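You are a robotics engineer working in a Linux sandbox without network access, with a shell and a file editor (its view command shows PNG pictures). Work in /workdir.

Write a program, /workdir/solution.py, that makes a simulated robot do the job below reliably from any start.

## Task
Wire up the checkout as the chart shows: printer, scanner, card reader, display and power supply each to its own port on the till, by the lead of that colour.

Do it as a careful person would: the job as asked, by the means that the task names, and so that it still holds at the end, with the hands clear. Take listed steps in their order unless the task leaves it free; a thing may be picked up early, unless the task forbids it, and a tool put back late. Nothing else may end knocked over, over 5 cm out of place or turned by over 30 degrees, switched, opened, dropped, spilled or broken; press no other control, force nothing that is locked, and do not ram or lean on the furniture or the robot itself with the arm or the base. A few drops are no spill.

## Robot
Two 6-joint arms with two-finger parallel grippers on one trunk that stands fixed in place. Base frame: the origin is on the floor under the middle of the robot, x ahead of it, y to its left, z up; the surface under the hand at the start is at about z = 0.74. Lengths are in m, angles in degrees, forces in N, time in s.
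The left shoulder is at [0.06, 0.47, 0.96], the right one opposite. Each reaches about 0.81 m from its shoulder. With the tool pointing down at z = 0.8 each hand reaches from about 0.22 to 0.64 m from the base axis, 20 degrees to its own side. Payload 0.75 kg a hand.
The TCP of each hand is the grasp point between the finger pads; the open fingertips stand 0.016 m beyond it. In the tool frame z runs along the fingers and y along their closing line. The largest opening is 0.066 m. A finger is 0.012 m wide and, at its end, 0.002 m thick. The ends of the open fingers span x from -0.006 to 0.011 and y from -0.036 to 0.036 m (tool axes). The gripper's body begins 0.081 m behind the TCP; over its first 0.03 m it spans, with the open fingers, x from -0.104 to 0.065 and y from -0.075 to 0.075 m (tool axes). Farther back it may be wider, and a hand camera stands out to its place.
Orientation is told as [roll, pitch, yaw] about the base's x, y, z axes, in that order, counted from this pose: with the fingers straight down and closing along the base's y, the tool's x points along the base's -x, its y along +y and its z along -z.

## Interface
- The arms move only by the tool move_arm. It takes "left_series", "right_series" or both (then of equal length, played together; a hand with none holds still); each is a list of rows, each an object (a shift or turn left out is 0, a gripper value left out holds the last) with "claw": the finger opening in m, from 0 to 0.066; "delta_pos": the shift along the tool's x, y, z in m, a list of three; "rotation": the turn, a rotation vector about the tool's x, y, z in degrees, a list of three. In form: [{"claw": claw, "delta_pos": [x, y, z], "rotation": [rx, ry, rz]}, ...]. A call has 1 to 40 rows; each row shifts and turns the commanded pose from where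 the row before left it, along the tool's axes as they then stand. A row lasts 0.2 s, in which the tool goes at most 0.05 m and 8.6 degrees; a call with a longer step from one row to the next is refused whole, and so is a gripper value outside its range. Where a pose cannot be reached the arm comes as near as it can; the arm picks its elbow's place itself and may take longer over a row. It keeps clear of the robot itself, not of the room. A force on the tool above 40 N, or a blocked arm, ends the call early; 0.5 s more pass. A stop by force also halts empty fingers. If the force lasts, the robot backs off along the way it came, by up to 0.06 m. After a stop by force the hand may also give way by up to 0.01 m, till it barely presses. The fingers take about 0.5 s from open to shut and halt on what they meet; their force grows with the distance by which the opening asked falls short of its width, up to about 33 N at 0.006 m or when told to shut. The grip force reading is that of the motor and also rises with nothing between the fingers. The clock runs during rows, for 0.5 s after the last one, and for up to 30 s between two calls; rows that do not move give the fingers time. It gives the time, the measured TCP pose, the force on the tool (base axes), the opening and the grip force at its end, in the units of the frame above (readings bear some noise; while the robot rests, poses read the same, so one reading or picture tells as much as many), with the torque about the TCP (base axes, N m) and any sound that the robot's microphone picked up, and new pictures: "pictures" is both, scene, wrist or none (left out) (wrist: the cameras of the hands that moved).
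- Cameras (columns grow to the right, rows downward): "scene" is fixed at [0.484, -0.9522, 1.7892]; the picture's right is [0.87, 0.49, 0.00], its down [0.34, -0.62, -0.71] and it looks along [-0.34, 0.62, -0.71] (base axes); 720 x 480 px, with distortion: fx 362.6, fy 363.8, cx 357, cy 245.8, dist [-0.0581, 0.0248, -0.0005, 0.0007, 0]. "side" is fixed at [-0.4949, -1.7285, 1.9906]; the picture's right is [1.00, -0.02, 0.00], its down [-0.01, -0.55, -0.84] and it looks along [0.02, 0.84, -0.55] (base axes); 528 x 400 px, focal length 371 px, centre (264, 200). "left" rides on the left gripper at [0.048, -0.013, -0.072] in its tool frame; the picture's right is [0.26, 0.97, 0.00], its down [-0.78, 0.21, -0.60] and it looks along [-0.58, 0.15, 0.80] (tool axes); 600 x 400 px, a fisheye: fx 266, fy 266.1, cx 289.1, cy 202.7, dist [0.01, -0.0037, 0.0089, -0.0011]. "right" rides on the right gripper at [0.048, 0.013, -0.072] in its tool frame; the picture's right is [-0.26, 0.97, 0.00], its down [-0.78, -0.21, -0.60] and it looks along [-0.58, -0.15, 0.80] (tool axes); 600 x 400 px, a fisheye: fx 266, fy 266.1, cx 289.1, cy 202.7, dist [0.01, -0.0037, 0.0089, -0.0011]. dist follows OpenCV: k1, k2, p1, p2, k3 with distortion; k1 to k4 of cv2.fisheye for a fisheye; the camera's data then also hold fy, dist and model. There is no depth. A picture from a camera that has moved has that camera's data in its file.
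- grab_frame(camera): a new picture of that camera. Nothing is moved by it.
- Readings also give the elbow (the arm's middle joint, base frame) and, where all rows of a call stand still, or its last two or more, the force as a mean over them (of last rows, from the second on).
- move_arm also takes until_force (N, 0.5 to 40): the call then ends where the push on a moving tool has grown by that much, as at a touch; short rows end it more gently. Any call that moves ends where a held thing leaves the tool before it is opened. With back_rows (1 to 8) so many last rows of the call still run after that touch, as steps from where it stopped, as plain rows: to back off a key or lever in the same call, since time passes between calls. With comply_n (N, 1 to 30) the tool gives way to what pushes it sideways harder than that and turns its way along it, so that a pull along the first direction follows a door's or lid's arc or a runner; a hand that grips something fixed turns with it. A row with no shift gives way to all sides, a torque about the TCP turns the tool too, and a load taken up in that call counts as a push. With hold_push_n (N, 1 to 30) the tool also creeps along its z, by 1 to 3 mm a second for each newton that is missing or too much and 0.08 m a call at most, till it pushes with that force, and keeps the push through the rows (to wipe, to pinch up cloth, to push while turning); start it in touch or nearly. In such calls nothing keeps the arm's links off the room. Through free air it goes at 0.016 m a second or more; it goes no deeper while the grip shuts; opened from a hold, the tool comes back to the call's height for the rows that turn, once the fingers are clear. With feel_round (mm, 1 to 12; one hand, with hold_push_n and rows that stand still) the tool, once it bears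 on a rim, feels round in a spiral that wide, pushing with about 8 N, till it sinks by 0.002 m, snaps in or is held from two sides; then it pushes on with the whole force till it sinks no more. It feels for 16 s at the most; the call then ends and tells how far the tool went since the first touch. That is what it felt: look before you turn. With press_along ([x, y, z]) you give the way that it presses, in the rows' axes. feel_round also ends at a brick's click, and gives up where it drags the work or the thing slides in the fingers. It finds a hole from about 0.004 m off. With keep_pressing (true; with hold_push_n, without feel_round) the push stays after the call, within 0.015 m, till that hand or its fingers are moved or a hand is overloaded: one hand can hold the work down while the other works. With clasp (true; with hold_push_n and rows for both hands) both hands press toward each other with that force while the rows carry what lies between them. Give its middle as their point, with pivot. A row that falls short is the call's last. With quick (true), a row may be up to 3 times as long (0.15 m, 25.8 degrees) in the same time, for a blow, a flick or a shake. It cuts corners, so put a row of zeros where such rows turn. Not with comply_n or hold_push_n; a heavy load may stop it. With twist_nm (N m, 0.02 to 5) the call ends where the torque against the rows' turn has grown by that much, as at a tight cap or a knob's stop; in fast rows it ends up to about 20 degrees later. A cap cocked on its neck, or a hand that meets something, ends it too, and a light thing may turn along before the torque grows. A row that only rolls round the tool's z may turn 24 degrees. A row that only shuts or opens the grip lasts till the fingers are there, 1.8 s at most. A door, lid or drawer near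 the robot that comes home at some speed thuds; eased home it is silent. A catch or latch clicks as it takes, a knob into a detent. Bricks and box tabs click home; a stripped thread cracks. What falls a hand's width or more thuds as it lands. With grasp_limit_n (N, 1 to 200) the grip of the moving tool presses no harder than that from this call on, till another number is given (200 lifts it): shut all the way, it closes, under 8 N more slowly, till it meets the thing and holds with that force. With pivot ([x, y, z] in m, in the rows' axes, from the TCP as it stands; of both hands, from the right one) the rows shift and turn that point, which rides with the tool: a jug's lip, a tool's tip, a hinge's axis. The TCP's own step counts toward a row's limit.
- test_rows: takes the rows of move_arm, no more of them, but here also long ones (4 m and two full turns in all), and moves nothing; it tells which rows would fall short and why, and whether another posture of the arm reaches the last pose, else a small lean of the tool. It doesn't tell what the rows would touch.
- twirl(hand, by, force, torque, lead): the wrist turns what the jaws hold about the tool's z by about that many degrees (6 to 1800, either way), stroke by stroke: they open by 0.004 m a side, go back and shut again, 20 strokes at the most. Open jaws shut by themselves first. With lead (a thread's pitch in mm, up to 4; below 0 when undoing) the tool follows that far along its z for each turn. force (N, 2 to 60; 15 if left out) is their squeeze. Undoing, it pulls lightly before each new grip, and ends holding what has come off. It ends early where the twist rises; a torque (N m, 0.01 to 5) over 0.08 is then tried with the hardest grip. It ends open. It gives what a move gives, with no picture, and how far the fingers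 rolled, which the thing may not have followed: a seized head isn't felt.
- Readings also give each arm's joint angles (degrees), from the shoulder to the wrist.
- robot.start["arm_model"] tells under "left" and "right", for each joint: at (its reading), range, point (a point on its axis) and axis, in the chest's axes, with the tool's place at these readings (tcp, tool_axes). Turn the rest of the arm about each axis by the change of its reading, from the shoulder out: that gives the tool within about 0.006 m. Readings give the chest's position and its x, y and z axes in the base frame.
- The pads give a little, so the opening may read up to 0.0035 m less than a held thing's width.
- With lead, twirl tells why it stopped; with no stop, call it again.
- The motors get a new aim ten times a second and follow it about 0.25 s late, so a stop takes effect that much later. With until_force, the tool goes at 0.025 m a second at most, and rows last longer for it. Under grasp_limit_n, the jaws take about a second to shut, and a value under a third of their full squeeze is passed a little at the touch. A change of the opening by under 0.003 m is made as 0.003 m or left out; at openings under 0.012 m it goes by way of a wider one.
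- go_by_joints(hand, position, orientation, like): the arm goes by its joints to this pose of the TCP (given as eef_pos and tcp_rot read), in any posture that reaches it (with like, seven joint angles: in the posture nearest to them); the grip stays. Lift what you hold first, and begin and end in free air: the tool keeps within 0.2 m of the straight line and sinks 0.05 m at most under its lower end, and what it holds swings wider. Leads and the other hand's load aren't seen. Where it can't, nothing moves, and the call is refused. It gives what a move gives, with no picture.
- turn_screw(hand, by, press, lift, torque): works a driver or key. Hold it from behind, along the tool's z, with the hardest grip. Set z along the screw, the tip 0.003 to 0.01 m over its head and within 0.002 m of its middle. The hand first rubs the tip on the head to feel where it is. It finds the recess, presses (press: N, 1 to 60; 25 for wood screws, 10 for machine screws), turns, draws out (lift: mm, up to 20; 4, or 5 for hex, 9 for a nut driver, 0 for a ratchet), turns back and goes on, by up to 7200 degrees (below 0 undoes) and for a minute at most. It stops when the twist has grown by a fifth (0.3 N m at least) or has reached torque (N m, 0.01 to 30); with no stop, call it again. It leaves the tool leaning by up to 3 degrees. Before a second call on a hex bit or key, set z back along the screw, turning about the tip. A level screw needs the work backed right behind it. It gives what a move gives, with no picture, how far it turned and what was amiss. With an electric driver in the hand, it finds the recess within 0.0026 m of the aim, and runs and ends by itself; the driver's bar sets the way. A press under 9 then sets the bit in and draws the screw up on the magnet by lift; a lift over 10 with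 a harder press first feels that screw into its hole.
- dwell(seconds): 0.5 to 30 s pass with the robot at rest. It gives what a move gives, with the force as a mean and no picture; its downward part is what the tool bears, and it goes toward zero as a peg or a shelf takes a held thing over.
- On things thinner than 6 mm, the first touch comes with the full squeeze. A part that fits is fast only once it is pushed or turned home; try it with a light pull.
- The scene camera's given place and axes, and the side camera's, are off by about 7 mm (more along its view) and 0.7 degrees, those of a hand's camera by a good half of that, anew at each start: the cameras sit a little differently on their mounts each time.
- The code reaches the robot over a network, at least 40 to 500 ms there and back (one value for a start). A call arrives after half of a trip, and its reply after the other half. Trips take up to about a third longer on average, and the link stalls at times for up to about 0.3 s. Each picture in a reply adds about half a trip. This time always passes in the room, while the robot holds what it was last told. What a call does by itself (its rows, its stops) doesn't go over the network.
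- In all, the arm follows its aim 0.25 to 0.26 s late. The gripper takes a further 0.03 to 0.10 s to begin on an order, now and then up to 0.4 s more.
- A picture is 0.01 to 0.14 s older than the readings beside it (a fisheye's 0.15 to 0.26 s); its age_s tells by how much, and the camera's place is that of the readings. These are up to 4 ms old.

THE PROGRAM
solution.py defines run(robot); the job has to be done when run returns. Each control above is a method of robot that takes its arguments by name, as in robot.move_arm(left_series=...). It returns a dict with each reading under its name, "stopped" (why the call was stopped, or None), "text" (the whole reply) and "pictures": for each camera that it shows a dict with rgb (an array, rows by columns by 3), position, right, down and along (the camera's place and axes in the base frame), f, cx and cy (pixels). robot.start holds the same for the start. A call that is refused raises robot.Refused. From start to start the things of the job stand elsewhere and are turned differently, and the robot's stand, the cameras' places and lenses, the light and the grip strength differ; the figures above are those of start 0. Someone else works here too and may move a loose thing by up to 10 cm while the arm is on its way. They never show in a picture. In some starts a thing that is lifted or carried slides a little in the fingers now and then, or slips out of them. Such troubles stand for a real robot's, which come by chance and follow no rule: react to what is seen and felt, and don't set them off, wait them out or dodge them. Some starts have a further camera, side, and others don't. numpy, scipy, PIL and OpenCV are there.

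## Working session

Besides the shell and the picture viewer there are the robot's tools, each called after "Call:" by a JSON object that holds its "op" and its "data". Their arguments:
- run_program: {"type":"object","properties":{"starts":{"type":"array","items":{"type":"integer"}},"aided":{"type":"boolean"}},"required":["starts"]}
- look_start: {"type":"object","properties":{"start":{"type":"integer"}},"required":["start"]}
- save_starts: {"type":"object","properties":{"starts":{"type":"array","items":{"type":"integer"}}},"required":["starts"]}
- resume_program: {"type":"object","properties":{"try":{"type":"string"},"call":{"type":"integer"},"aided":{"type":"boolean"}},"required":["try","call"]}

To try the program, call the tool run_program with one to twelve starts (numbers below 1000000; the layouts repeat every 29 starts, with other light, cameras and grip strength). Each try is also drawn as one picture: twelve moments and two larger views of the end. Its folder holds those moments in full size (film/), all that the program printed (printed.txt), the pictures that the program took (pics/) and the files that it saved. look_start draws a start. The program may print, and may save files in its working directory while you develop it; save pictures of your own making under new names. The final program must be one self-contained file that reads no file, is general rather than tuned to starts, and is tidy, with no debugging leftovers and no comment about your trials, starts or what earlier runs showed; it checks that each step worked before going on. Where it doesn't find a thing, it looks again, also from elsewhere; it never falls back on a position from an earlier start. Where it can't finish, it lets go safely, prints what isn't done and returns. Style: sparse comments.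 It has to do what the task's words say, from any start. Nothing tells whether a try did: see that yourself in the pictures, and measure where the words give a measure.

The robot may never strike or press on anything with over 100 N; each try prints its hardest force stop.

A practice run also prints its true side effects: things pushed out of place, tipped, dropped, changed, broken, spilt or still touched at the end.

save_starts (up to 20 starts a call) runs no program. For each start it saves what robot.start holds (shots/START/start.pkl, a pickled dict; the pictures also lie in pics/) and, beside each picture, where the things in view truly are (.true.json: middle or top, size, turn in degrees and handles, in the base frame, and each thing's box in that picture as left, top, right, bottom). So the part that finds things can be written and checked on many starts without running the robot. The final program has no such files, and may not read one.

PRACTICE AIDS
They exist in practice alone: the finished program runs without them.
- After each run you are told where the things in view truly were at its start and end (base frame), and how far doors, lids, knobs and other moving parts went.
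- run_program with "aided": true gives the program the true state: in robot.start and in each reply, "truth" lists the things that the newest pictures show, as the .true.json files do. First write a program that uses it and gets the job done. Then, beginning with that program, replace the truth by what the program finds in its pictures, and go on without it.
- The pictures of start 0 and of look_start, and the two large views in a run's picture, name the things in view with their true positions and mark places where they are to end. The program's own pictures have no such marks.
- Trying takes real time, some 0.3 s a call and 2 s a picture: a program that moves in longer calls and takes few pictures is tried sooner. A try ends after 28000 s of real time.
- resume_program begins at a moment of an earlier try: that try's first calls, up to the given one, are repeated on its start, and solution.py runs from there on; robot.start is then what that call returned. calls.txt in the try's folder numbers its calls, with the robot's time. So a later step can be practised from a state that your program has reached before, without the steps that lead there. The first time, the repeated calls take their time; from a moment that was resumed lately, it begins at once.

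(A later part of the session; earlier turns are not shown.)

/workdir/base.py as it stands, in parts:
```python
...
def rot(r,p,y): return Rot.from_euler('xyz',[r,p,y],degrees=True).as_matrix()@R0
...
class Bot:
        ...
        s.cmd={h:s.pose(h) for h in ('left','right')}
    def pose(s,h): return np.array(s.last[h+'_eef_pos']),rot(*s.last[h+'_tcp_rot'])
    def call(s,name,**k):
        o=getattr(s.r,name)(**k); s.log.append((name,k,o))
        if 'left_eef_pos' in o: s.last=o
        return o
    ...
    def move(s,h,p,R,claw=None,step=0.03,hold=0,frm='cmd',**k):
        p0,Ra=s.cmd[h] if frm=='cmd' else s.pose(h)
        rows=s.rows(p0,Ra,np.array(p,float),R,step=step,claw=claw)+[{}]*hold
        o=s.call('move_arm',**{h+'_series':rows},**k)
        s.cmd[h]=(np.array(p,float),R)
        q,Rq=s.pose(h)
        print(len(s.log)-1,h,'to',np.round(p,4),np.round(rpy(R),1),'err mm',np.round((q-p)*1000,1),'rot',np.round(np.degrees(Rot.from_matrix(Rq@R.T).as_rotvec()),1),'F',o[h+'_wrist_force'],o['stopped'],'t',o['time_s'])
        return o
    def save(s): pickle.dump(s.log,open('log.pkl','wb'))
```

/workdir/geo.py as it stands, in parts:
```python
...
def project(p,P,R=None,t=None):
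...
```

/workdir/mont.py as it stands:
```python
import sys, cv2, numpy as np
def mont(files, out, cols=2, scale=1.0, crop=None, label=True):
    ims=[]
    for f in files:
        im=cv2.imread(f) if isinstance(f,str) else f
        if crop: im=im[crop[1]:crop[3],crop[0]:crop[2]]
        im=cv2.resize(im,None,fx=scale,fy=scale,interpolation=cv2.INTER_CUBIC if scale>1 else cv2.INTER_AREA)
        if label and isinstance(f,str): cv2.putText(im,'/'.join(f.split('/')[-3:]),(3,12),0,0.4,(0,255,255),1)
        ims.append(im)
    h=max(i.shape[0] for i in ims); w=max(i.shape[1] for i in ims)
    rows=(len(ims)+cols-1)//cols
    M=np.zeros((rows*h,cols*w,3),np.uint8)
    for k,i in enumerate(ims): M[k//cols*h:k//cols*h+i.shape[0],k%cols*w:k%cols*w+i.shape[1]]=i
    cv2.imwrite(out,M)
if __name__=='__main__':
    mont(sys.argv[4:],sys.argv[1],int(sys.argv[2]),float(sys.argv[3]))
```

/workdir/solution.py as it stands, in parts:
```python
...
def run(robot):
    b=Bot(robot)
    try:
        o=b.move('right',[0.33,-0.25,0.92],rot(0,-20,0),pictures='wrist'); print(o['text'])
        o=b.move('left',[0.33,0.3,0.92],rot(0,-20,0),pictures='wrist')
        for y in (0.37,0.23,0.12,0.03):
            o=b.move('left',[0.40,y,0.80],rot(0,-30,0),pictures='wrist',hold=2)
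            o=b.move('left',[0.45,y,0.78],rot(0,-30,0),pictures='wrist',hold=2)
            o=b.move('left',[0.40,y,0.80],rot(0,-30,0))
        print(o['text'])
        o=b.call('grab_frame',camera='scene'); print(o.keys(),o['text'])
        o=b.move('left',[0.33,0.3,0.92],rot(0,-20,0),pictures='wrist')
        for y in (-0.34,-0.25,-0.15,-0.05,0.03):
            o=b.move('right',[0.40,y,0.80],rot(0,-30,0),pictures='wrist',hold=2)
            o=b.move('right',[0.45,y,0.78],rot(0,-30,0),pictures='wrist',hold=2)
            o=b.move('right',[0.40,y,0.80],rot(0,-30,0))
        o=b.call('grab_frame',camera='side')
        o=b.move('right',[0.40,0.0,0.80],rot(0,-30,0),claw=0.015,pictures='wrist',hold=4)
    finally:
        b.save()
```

View /workdir/v/a.png

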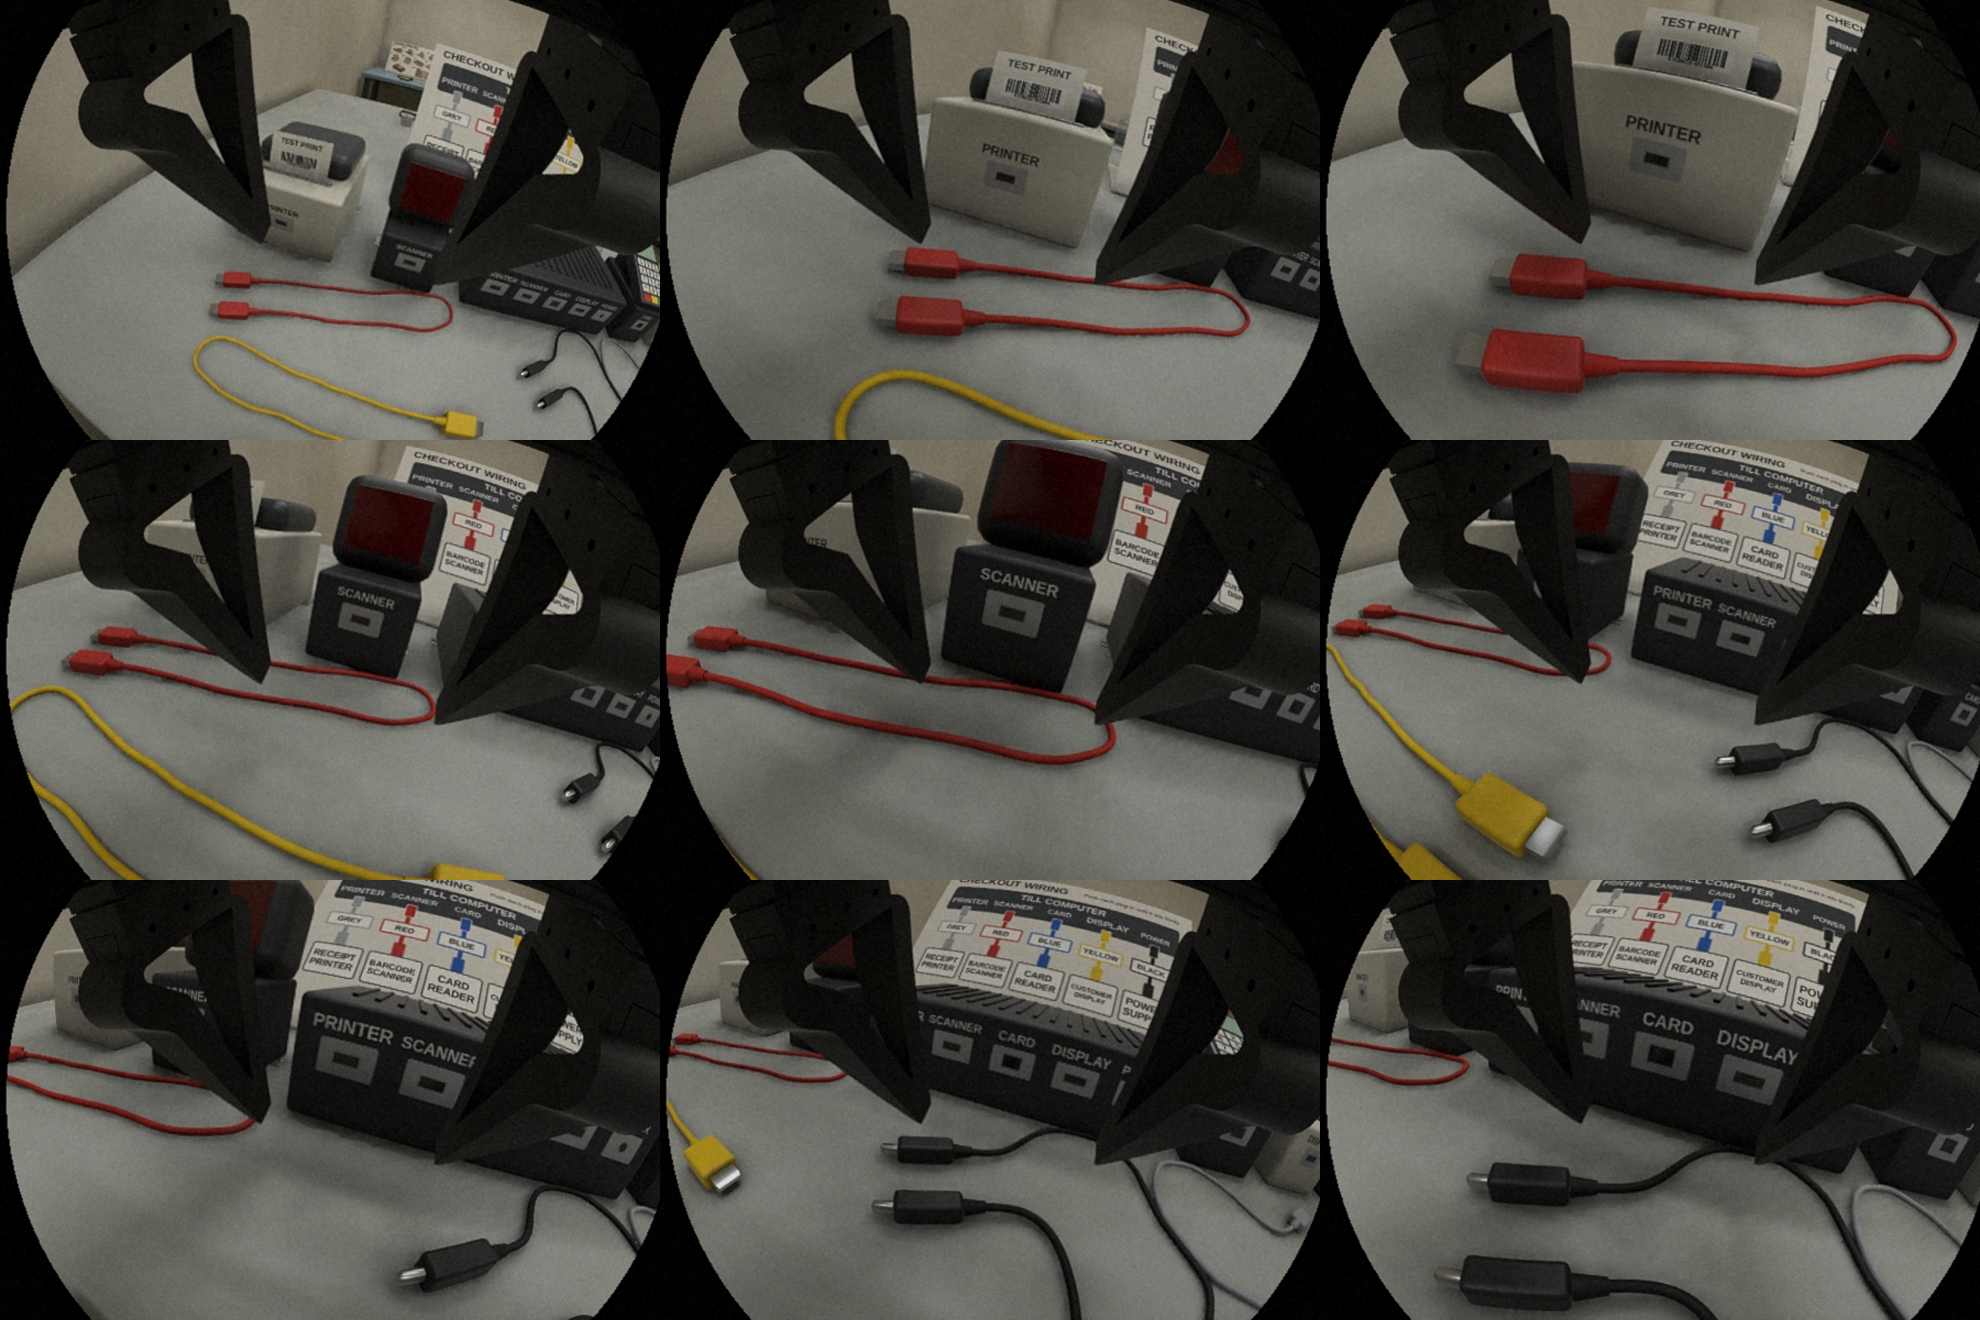

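View /workdir/v/b.png

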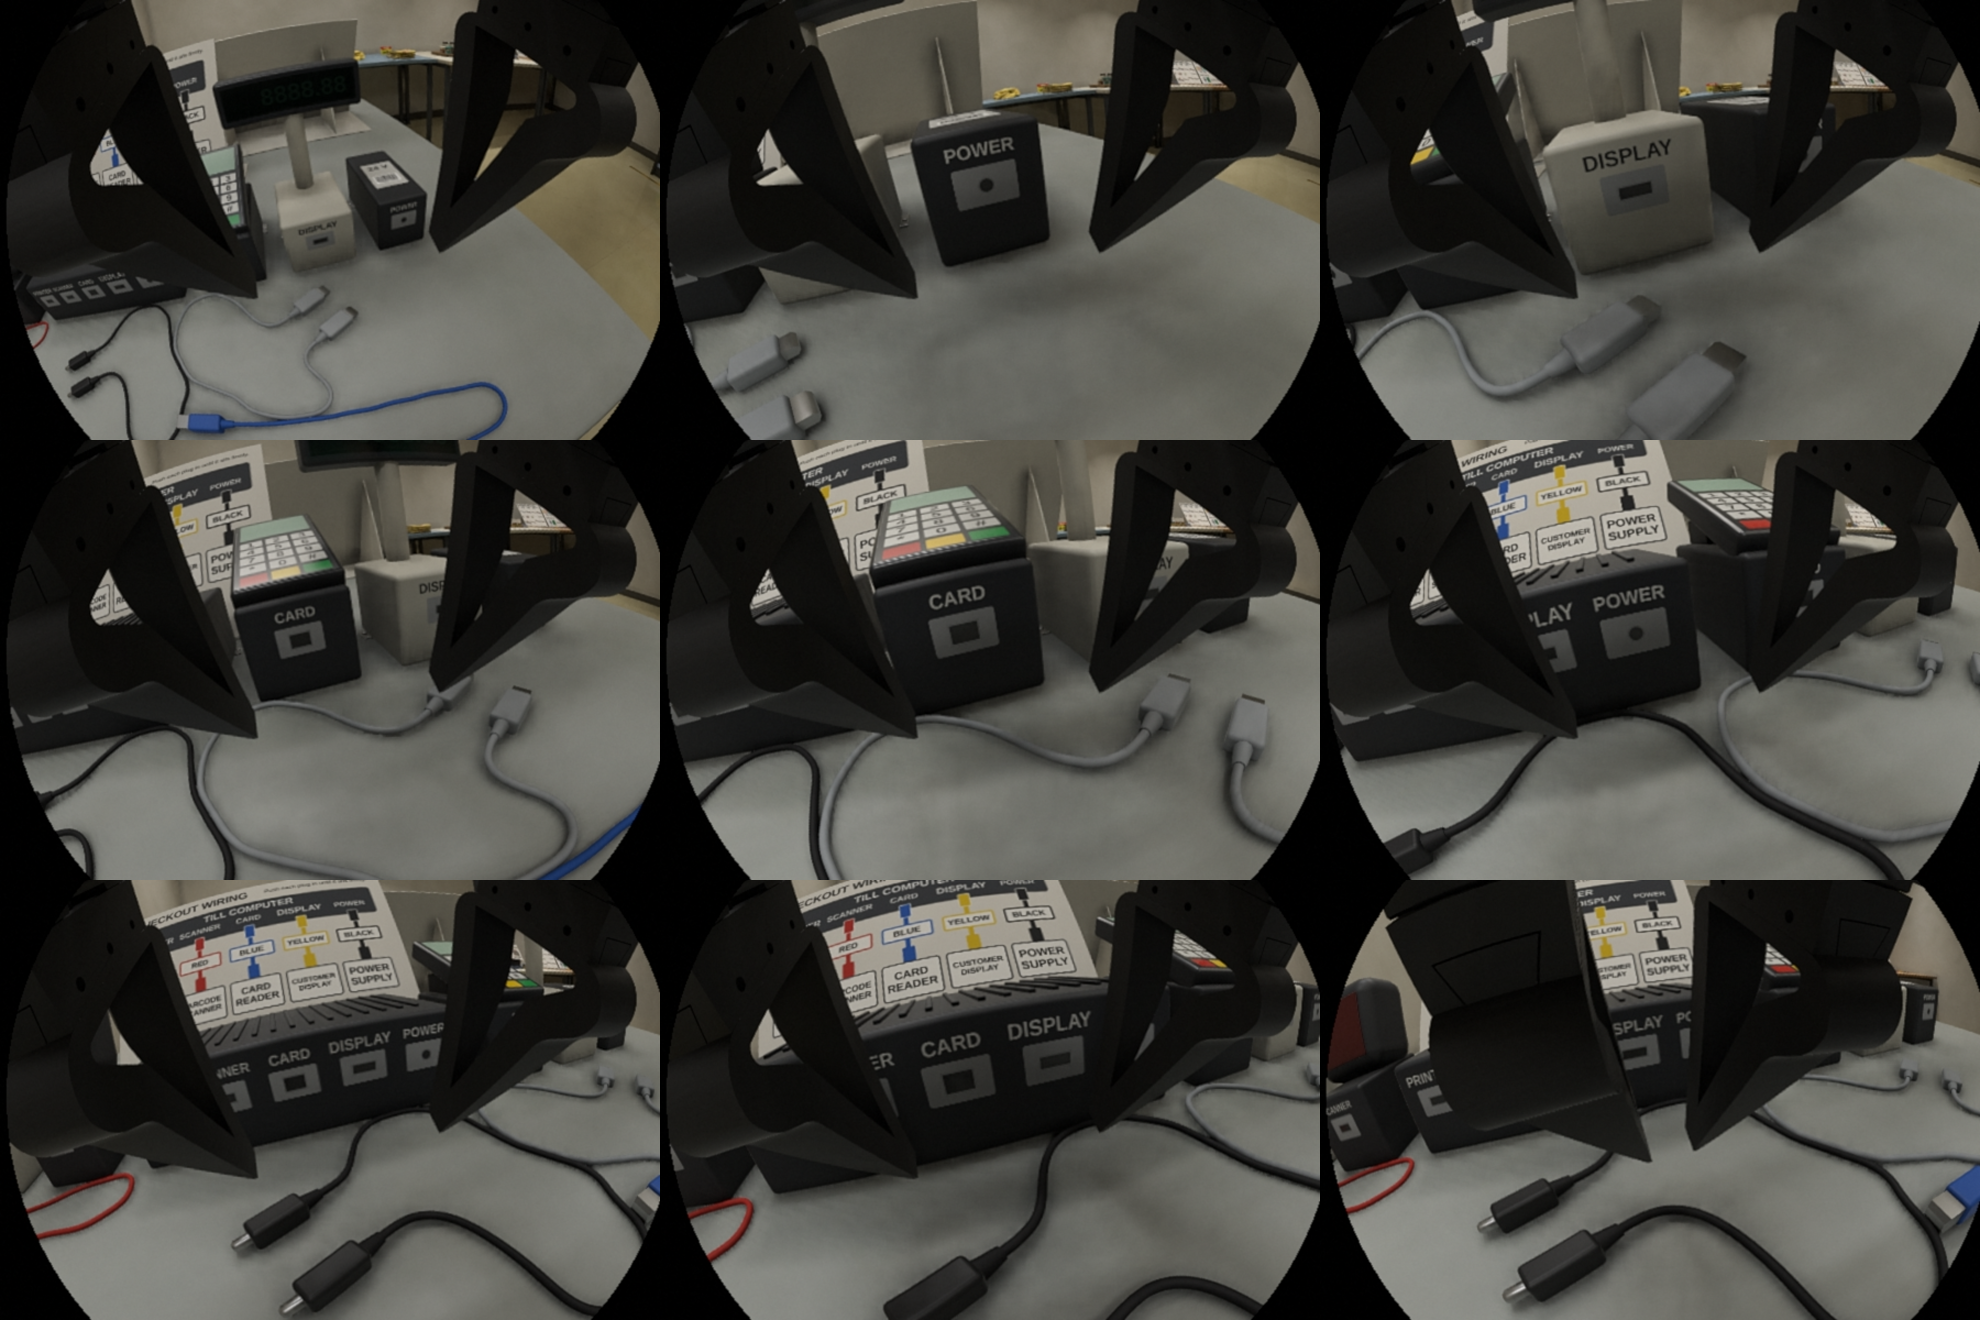

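```bash
cd /workdir; which gcc g++ cc clang tcc; python3 -c "import torch" ; python3 -c "import numba"; pip list 2>/dev/null | head -40; lscpu | grep -E "Model name|Flags" | cut -c1-900; python3 - <<'E'
from geo import *
from mont import mont
L=pickle.load(open('runs/003_start0/log.pkl','rb'))
ims=[]
for i,(n,k,o) in enumerate(L):
    for c,p in o['pictures'].items():
        if c in('left','right') and i in (3,4,6,7,9,12,13,18,21,24,27,29):
            y0=o[c+'_eef_pos'][1]
            Y,Z=np.meshgrid(y0+np.arange(0.11,-0.11,-0.0004),np.arange(0.87,0.72,-0.0004))
            uv=project(p,np.stack([np.full_like(Y,0.495),Y,Z],-1)).astype(np.float32)
            im=cv2.remap(p['rgb'],uv[...,0],uv[...,1],cv2.INTER_CUBIC)[...,::-1]
            im=(255*(im/255.)**0.6).astype(np.uint8)
            cv2.putText(im,'%d %s y0=%.3f'%(i,c,y0),(5,15),0,0.5,(0,255,255))
            for z in (0.74,0.76,0.78,0.8,0.82): cv2.line(im,(0,int((0.87-z)/0.0004)),(20,int((0.87-z)/0.0004)),(0,255,0))
            ims.append(im)
mont(ims,'v/a.png',3,1)
E
```

```text
which: no gcc in (/usr/local/sbin:/usr/local/bin:/usr/sbin:/usr/bin:/sbin:/bin)
which: no g++ in (/usr/local/sbin:/usr/local/bin:/usr/sbin:/usr/bin:/sbin:/bin)
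which: no cc in (/usr/local/sbin:/usr/local/bin:/usr/sbin:/usr/bin:/sbin:/bin)
which: no clang in (/usr/local/sbin:/usr/local/bin:/usr/sbin:/usr/bin:/sbin:/bin)
which: no tcc in (/usr/local/sbin:/usr/local/bin:/usr/sbin:/usr/bin:/sbin:/bin)
Traceback (most recent call last):
  File "<string>", line 1, in <module>
    import torch
ModuleNotFoundError: No module named 'torch'
Traceback (most recent call last):
  File "<string>", line 1, in <module>
    import numba
ModuleNotFoundError: No module named 'numba'
bash: lscpu: command not found
```

View /workdir/v/a.png

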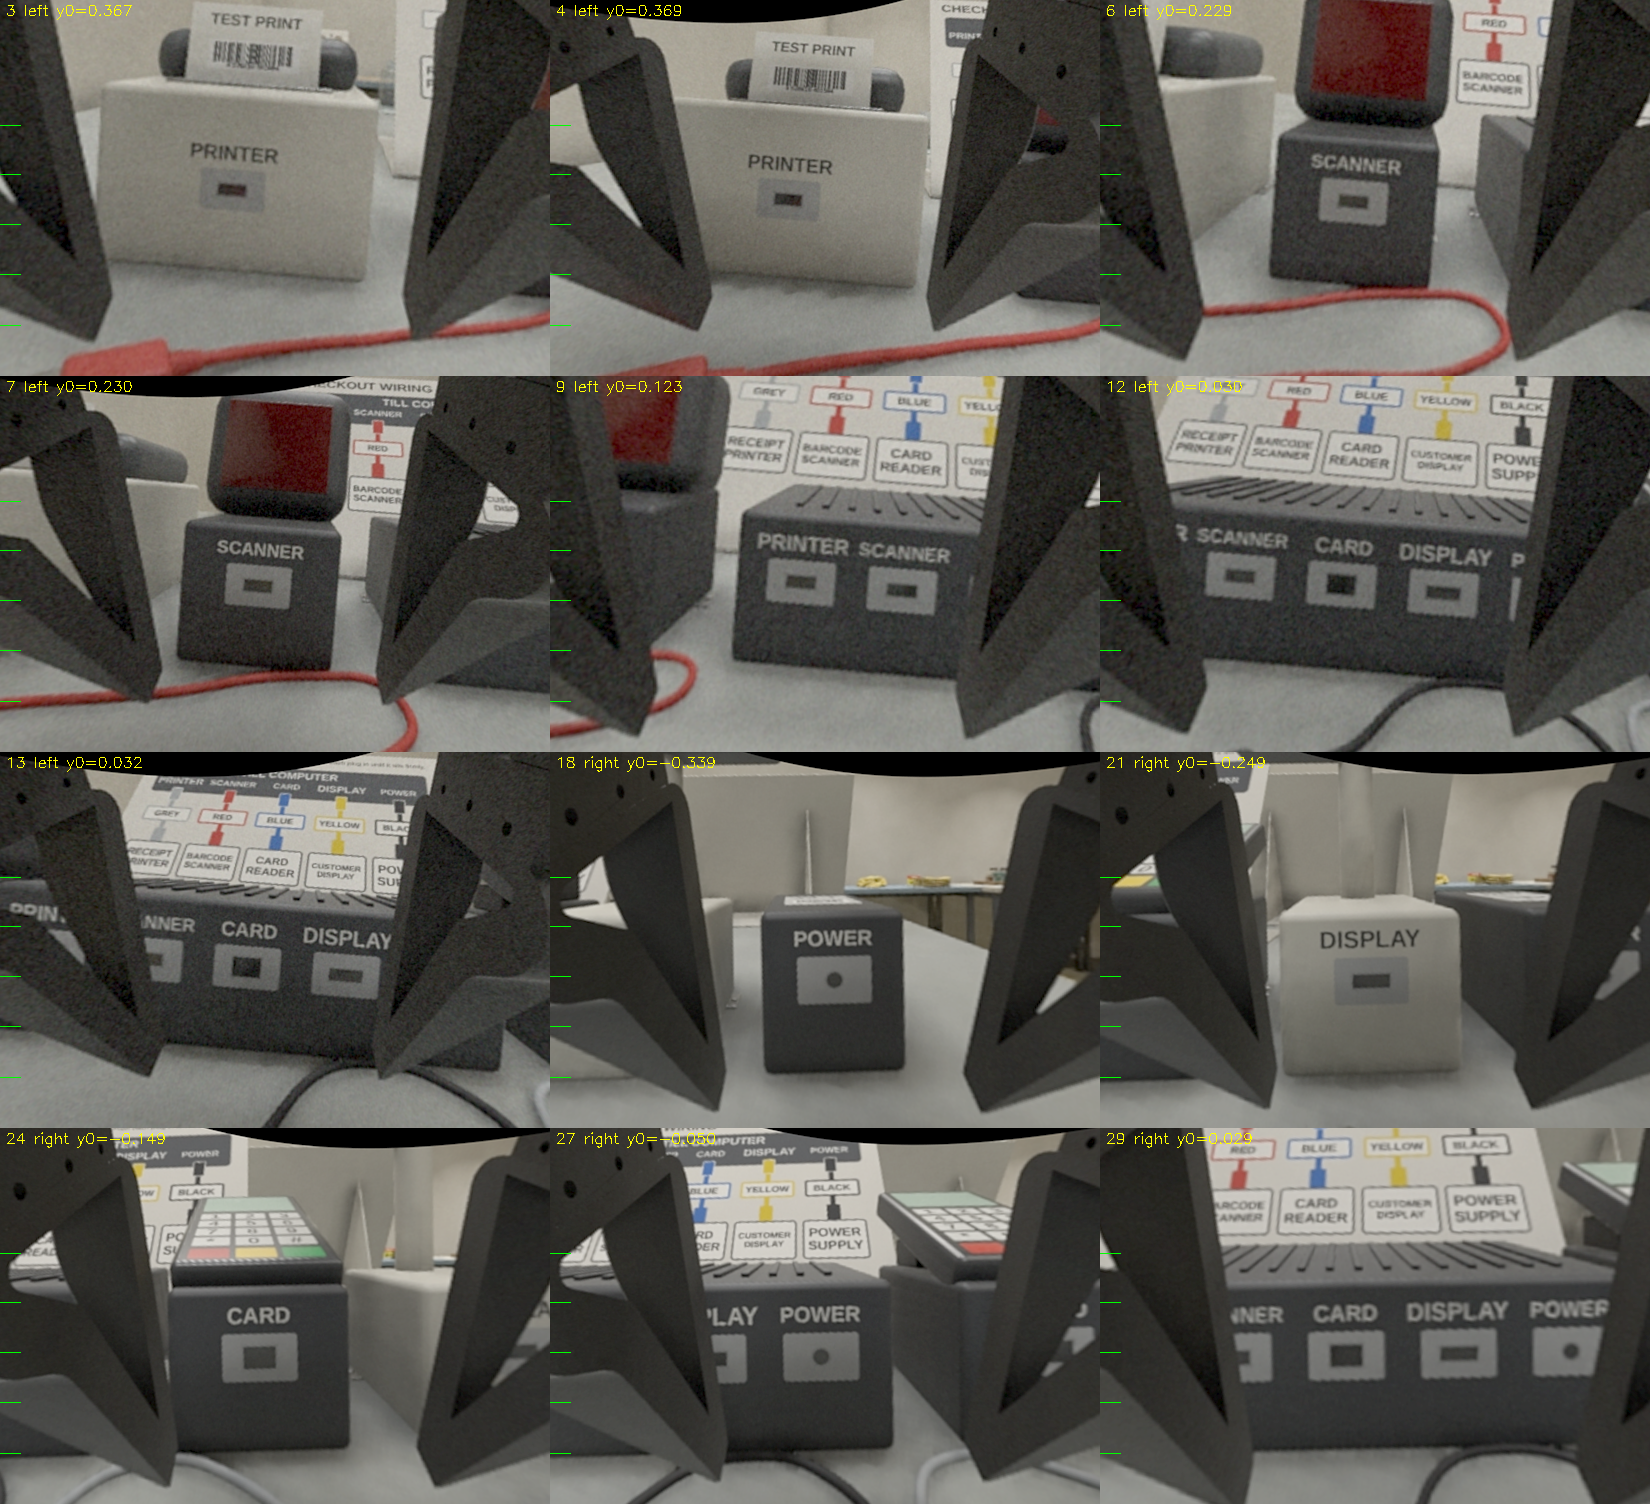

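```bash
cd /workdir; python3 - <<'E'
from geo import *
from mont import mont
L=pickle.load(open('runs/003_start0/log.pkl','rb'))
ims=[]
for i,c in ((18,'right'),(33,'right')):
    p=L[i][2]['pictures'][c]
    im=p['rgb'][::-1,::-1,::-1]
    im=(255*np.clip(im/150.,0,1)**0.5).astype(np.uint8)
    ims.append(im)
mont(ims,'v/a.png',1,2.4)
E
```

```text
(no output)
```

View /workdir/v/a.png

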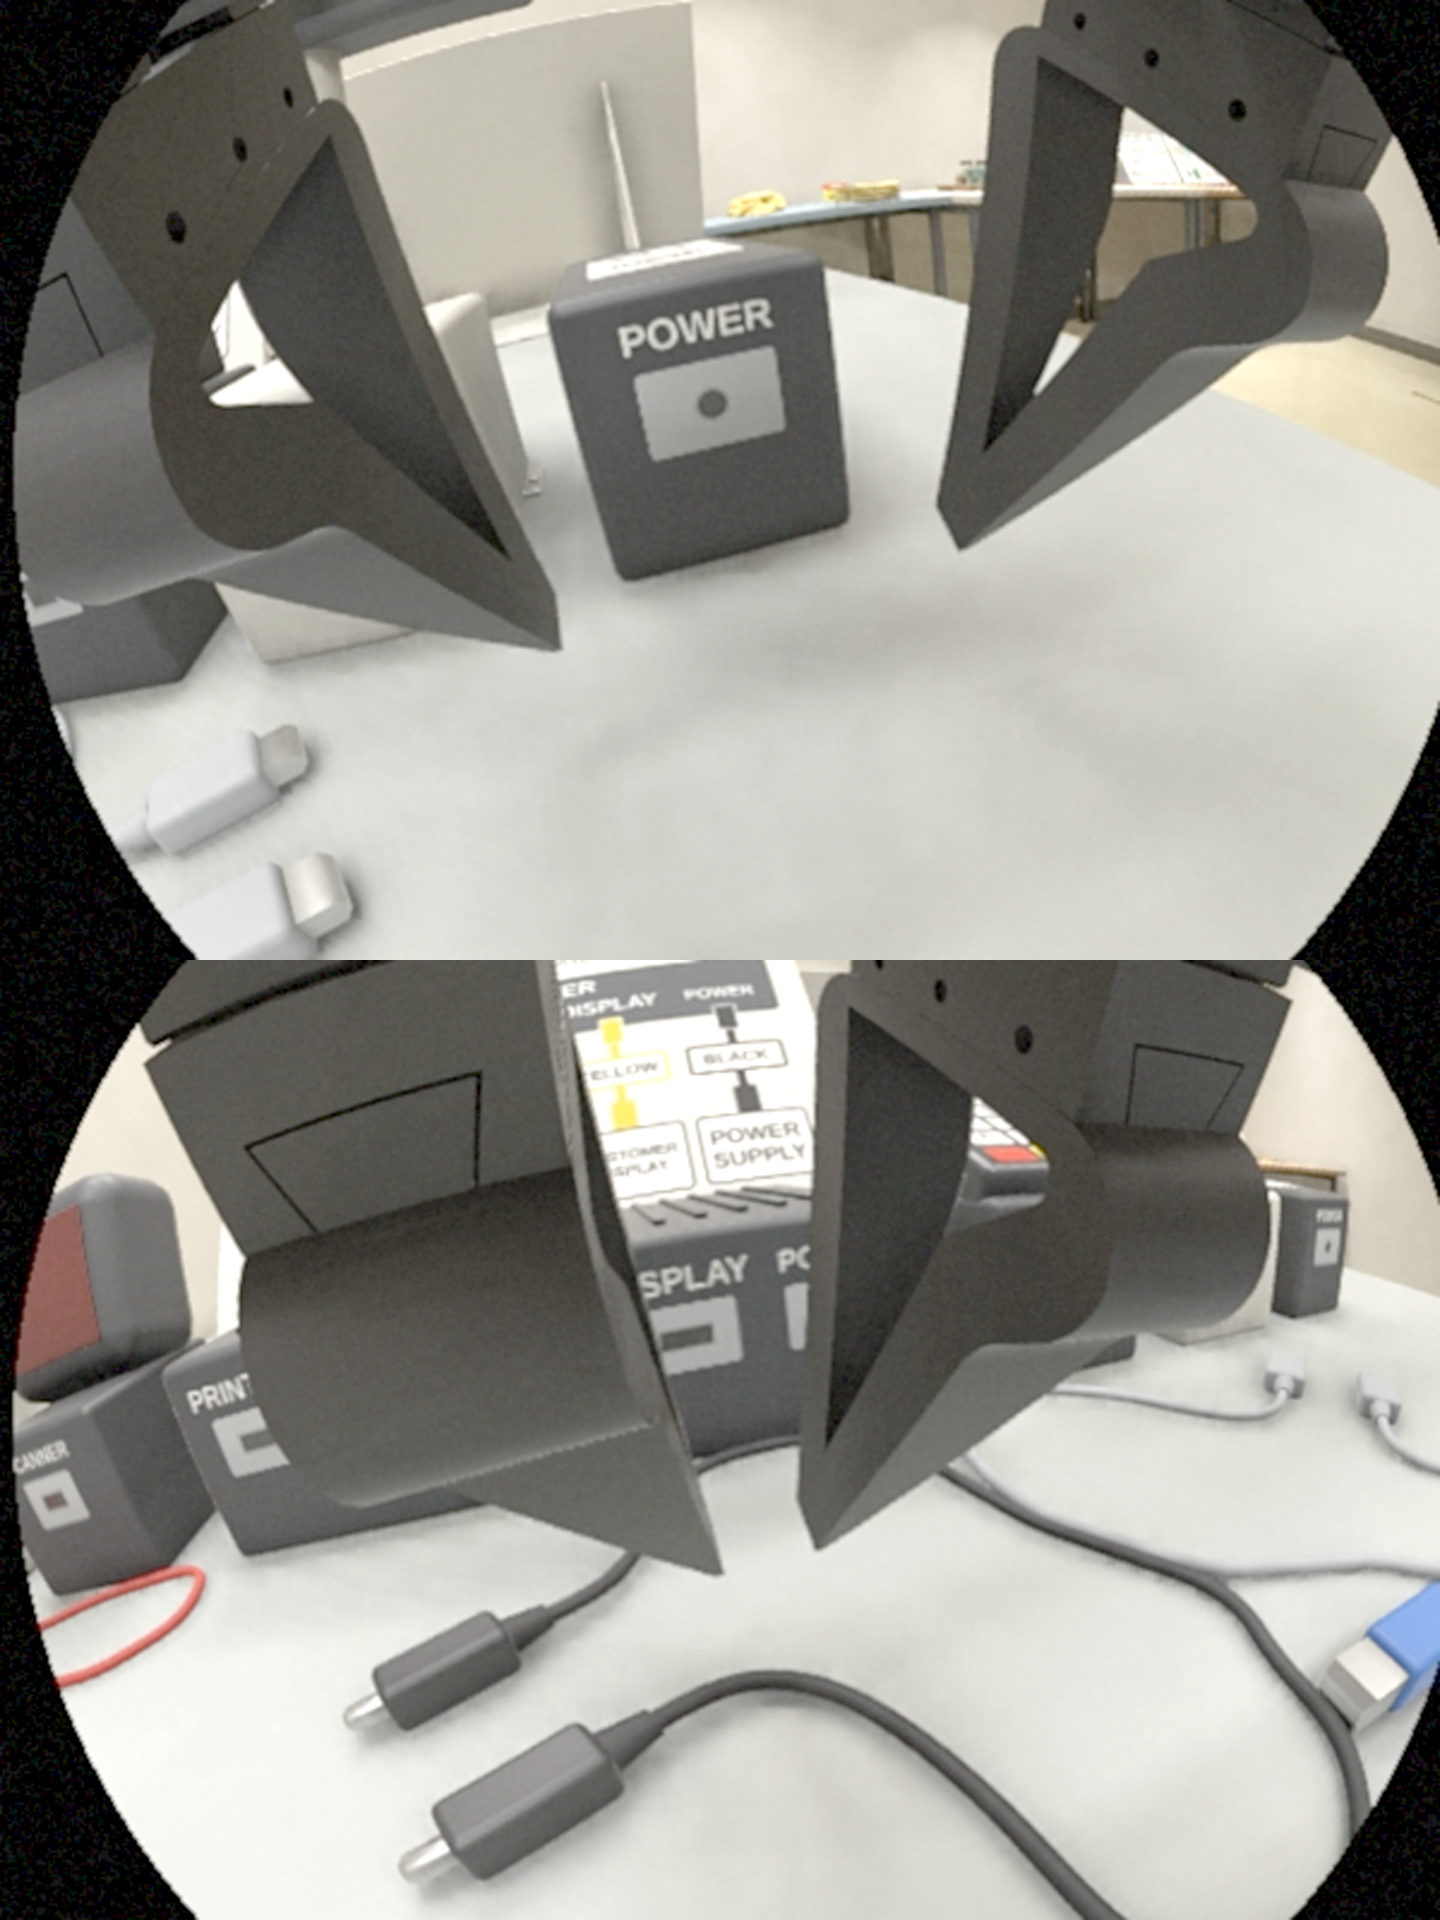

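```bash
cd /workdir; cat base.py > solution.py; cat >> solution.py <<'E'
def run(robot):
    b=Bot(robot)
    try:
        o=b.move('right',[0.30,-0.47,0.86],rot(0,20,0),hold=2)
        for c in (0.066,0.055,0.044,0.033,0.022,0.012,0.0):
            o=b.call('move_arm',right_series=[{'claw':c}]*4,pictures='wrist'); print(c,o['right_opening'],o['right_finger_force'])
        o=b.move('left',[0.32,0.5,0.86],rot(0,20,0),hold=2)
        for c in (0.066,0.044,0.022,0.0):
            o=b.call('move_arm',left_series=[{'claw':c}]*4,pictures='wrist'); print(c,o['left_opening'],o['left_finger_force'])
        o=b.move('right',[0.33,-0.1,0.86],rot(0,0,0),claw=0.02,hold=2)
        o=b.move('left',[0.33,0.12,0.93],rot(0,-45,-90),claw=0.066,hold=2,pictures='wrist')
        o=b.move('right',[0.33,-0.1,0.86],rot(0,0,-90),claw=0.02,hold=2)
        o=b.call('grab_frame',camera='left')
        o=b.move('right',[0.33,-0.1,0.86],rot(0,-25,0),claw=0.02,hold=2)
        o=b.call('grab_frame',camera='left')
        o=b.move('left',[0.33,0.3,0.93],rot(0,-25,0),claw=0.066,hold=2)
        p=np.array([0.42,-0.1,0.80]); R=rot(0,-25,0)
        b.move('right',p,R,hold=3)
        for ax in range(3):
            for d in [1]*8+[-1]*12+[1]*4:
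                p=p+np.eye(3)[ax]*0.001*d
                b.move('right',p,R,hold=1)
    finally:
        b.save()
E
```

```text
(no output)
```

Call:
{"op": "run_program", "data": {"starts": [0], "aided": true}}

```text
start 0: the program ran to its end; ended at 122 s after 93 calls; force stops 0; side effects: none; picture: runs/004_start0/film.png
truly, at the start (base frame, m): grey lead middle [0.409, -0.145, 0.742]; grey plug middle [0.411, -0.242, 0.745], turned -151.0 degrees; grey plug middle [0.447, -0.222, 0.745], turned -151.0 degrees; red lead middle [0.45, 0.267, 0.742]; red plug middle [0.388, 0.386, 0.745], turned 25.0 degrees; red plug middle [0.424, 0.402, 0.745], turned 25.0 degrees; blue lead middle [0.303, -0.246, 0.743]; blue plug middle [0.3, -0.107, 0.746], turned -7.0 degrees; blue plug middle [0.34, -0.112, 0.746], turned -7.0 degrees; yellow lead middle [0.331, 0.292, 0.742]; yellow plug middle [0.304, 0.159, 0.745], turned 177.0 degrees; yellow plug middle [0.344, 0.156, 0.745], turned 177.0 degrees; black lead middle [0.407, -0.036, 0.743]; black plug middle [0.384, 0.045, 0.746], turned 28.0 degrees; black plug middle [0.419, 0.063, 0.746], turned 28.0 degrees
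truly, at the end (base frame, m): grey lead middle [0.409, -0.145, 0.742]; grey plug middle [0.411, -0.242, 0.745], turned -151.0 degrees; grey plug middle [0.447, -0.222, 0.745], turned -151.0 degrees; red lead middle [0.45, 0.267, 0.742]; red plug middle [0.388, 0.386, 0.745], turned 25.0 degrees; red plug middle [0.424, 0.402, 0.745], turned 25.0 degrees; blue lead middle [0.303, -0.246, 0.743]; blue plug middle [0.3, -0.107, 0.746], turned -7.0 degrees; blue plug middle [0.34, -0.112, 0.746], turned -7.0 degrees; yellow lead middle [0.331, 0.292, 0.742]; yellow plug middle [0.304, 0.159, 0.745], turned 177.0 degrees; yellow plug middle [0.344, 0.156, 0.745], turned 177.0 degrees; black lead middle [0.407, -0.036, 0.743]; black plug middle [0.384, 0.045, 0.746], turned 28.0 degrees; black plug middle [0.419, 0.063, 0.746], turned 28.0 degrees; wiring chart middle [0.759, 0.059, 0.873], turned -94.0 degrees
-2.6 -1.5 -8.9] rot [-0.6  0.9 -0.1] F [0.3, -0.2, -2.7] None t 102.2
75 right to [ 0.42  -0.1    0.806] [  0. -25.   0.] err mm [-2.5 -1.3 -9.5] rot [-0.5  0.8 -0.1] F [0.0, 0.4, -2.4] None t 103.2
76 right to [ 0.42  -0.1    0.807] [  0. -25.   0.] err mm [ -2.7  -1.6 -10.5] rot [-0.7  0.9 -0.1] F [0.2, 0.6, -2.9] None t 104.3
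77 right to [ 0.42  -0.1    0.808] [  0. -25.   0.] err mm [ -2.6  -1.4 -11.1] rot [-0.6  0.9 -0.1] F [0.7, 0.5, -3.2] None t 105.3
78 right to [ 0.42  -0.1    0.807] [  0. -25.   0.] err mm [-2.6 -1.4 -9.6] rot [-0.6  0.9 -0.1] F [0.1, 0.1, -1.9] None t 106.3
79 right to [ 0.42  -0.1    0.806] [  0. -25.   0.] err mm [-2.5 -1.2 -8.2] rot [-0.5  0.8 -0.1] F [0.2, -0.2, -1.4] None t 107.4
80 right to [ 0.42  -0.1    0.805] [  0. -25.   0.] err mm [-2.2 -0.9 -7. ] rot [-0.5  0.8 -0.1] F [0.8, 1.0, -1.0] None t 108.4
81 right to [ 0.42  -0.1    0.804] [  0. -25.   0.] err mm [-2.  -0.4 -5.7] rot [-0.5  0.7 -0. ] F [1.2, 0.1, -1.6] None t 109.4
82 right to [ 0.42  -0.1    0.803] [  0. -25.   0.] err mm [-2.  -0.4 -4.6] rot [-0.4  0.7 -0.1] F [1.3, 0.1, 0.1] None t 110.5
83 right to [ 0.42  -0.1    0.802] [  0. -25.   0.] err mm [-1.7 -0.2 -3.4] rot [-0.3  0.6 -0. ] F [-0.5, -0.3, -0.3] None t 111.5
84 right to [ 0.42  -0.1    0.801] [  0. -25.   0.] err mm [-1.7  0.4 -2.3] rot [-0.2  0.6  0. ] F [0.1, -0.2, -0.3] None t 112.5
85 right to [ 0.42 -0.1   0.8 ] [  0. -25.   0.] err mm [-1.5  0.6 -1.2] rot [-0.2  0.5  0. ] F [-0.6, -0.9, -0.4] None t 113.6
86 right to [ 0.42  -0.1    0.799] [  0. -25.   0.] err mm [-0.6  1.5  0. ] rot [0.1 0.4 0. ] F [-0.2, -1.4, 0.7] None t 114.6
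87 right to [ 0.42  -0.1    0.798] [  0. -25.   0.] err mm [-0.6  1.5  1. ] rot [0.1 0.4 0. ] F [-1.3, -1.0, 1.4] None t 115.6
88 right to [ 0.42  -0.1    0.797] [  0. -25.   0.] err mm [-0.5  1.6  2. ] rot [0.1 0.4 0. ] F [-2.0, -1.4, 0.3] None t 116.7
89 right to [ 0.42  -0.1    0.796] [  0. -25.   0.] err mm [0.1 2.3 3.6] rot [0.4 0.2 0.1] F [-1.1, -1.2, 1.7] None t 117.7
90 right to [ 0.42  -0.1    0.797] [  0. -25.   0.] err mm [0.1 2.3 2.5] rot [0.4 0.2 0.1] F [-1.2, -2.7, 0.5] None t 118.7
91 right to [ 0.42  -0.1    0.798] [  0. -25.   0.] err mm [0.2 2.4 1.5] rot [0.4 0.2 0.1] F [-1.4, -2.2, 0.9] None t 119.8
92 right to [ 0.42  -0.1    0.799] [  0. -25.   0.] err mm [0.2 2.4 0.5] rot [0.4 0.2 0.1] F [0.3, 0.8, 0.2] None t 120.8
93 right to [ 0.42 -0.1   0.8 ] [  0. -25.   0.] err mm [ 0.1  1.9 -0.6] rot [ 0.2  0.2 -0. ] F [-0.9, -0.7, -0.6] None t 121.8
```

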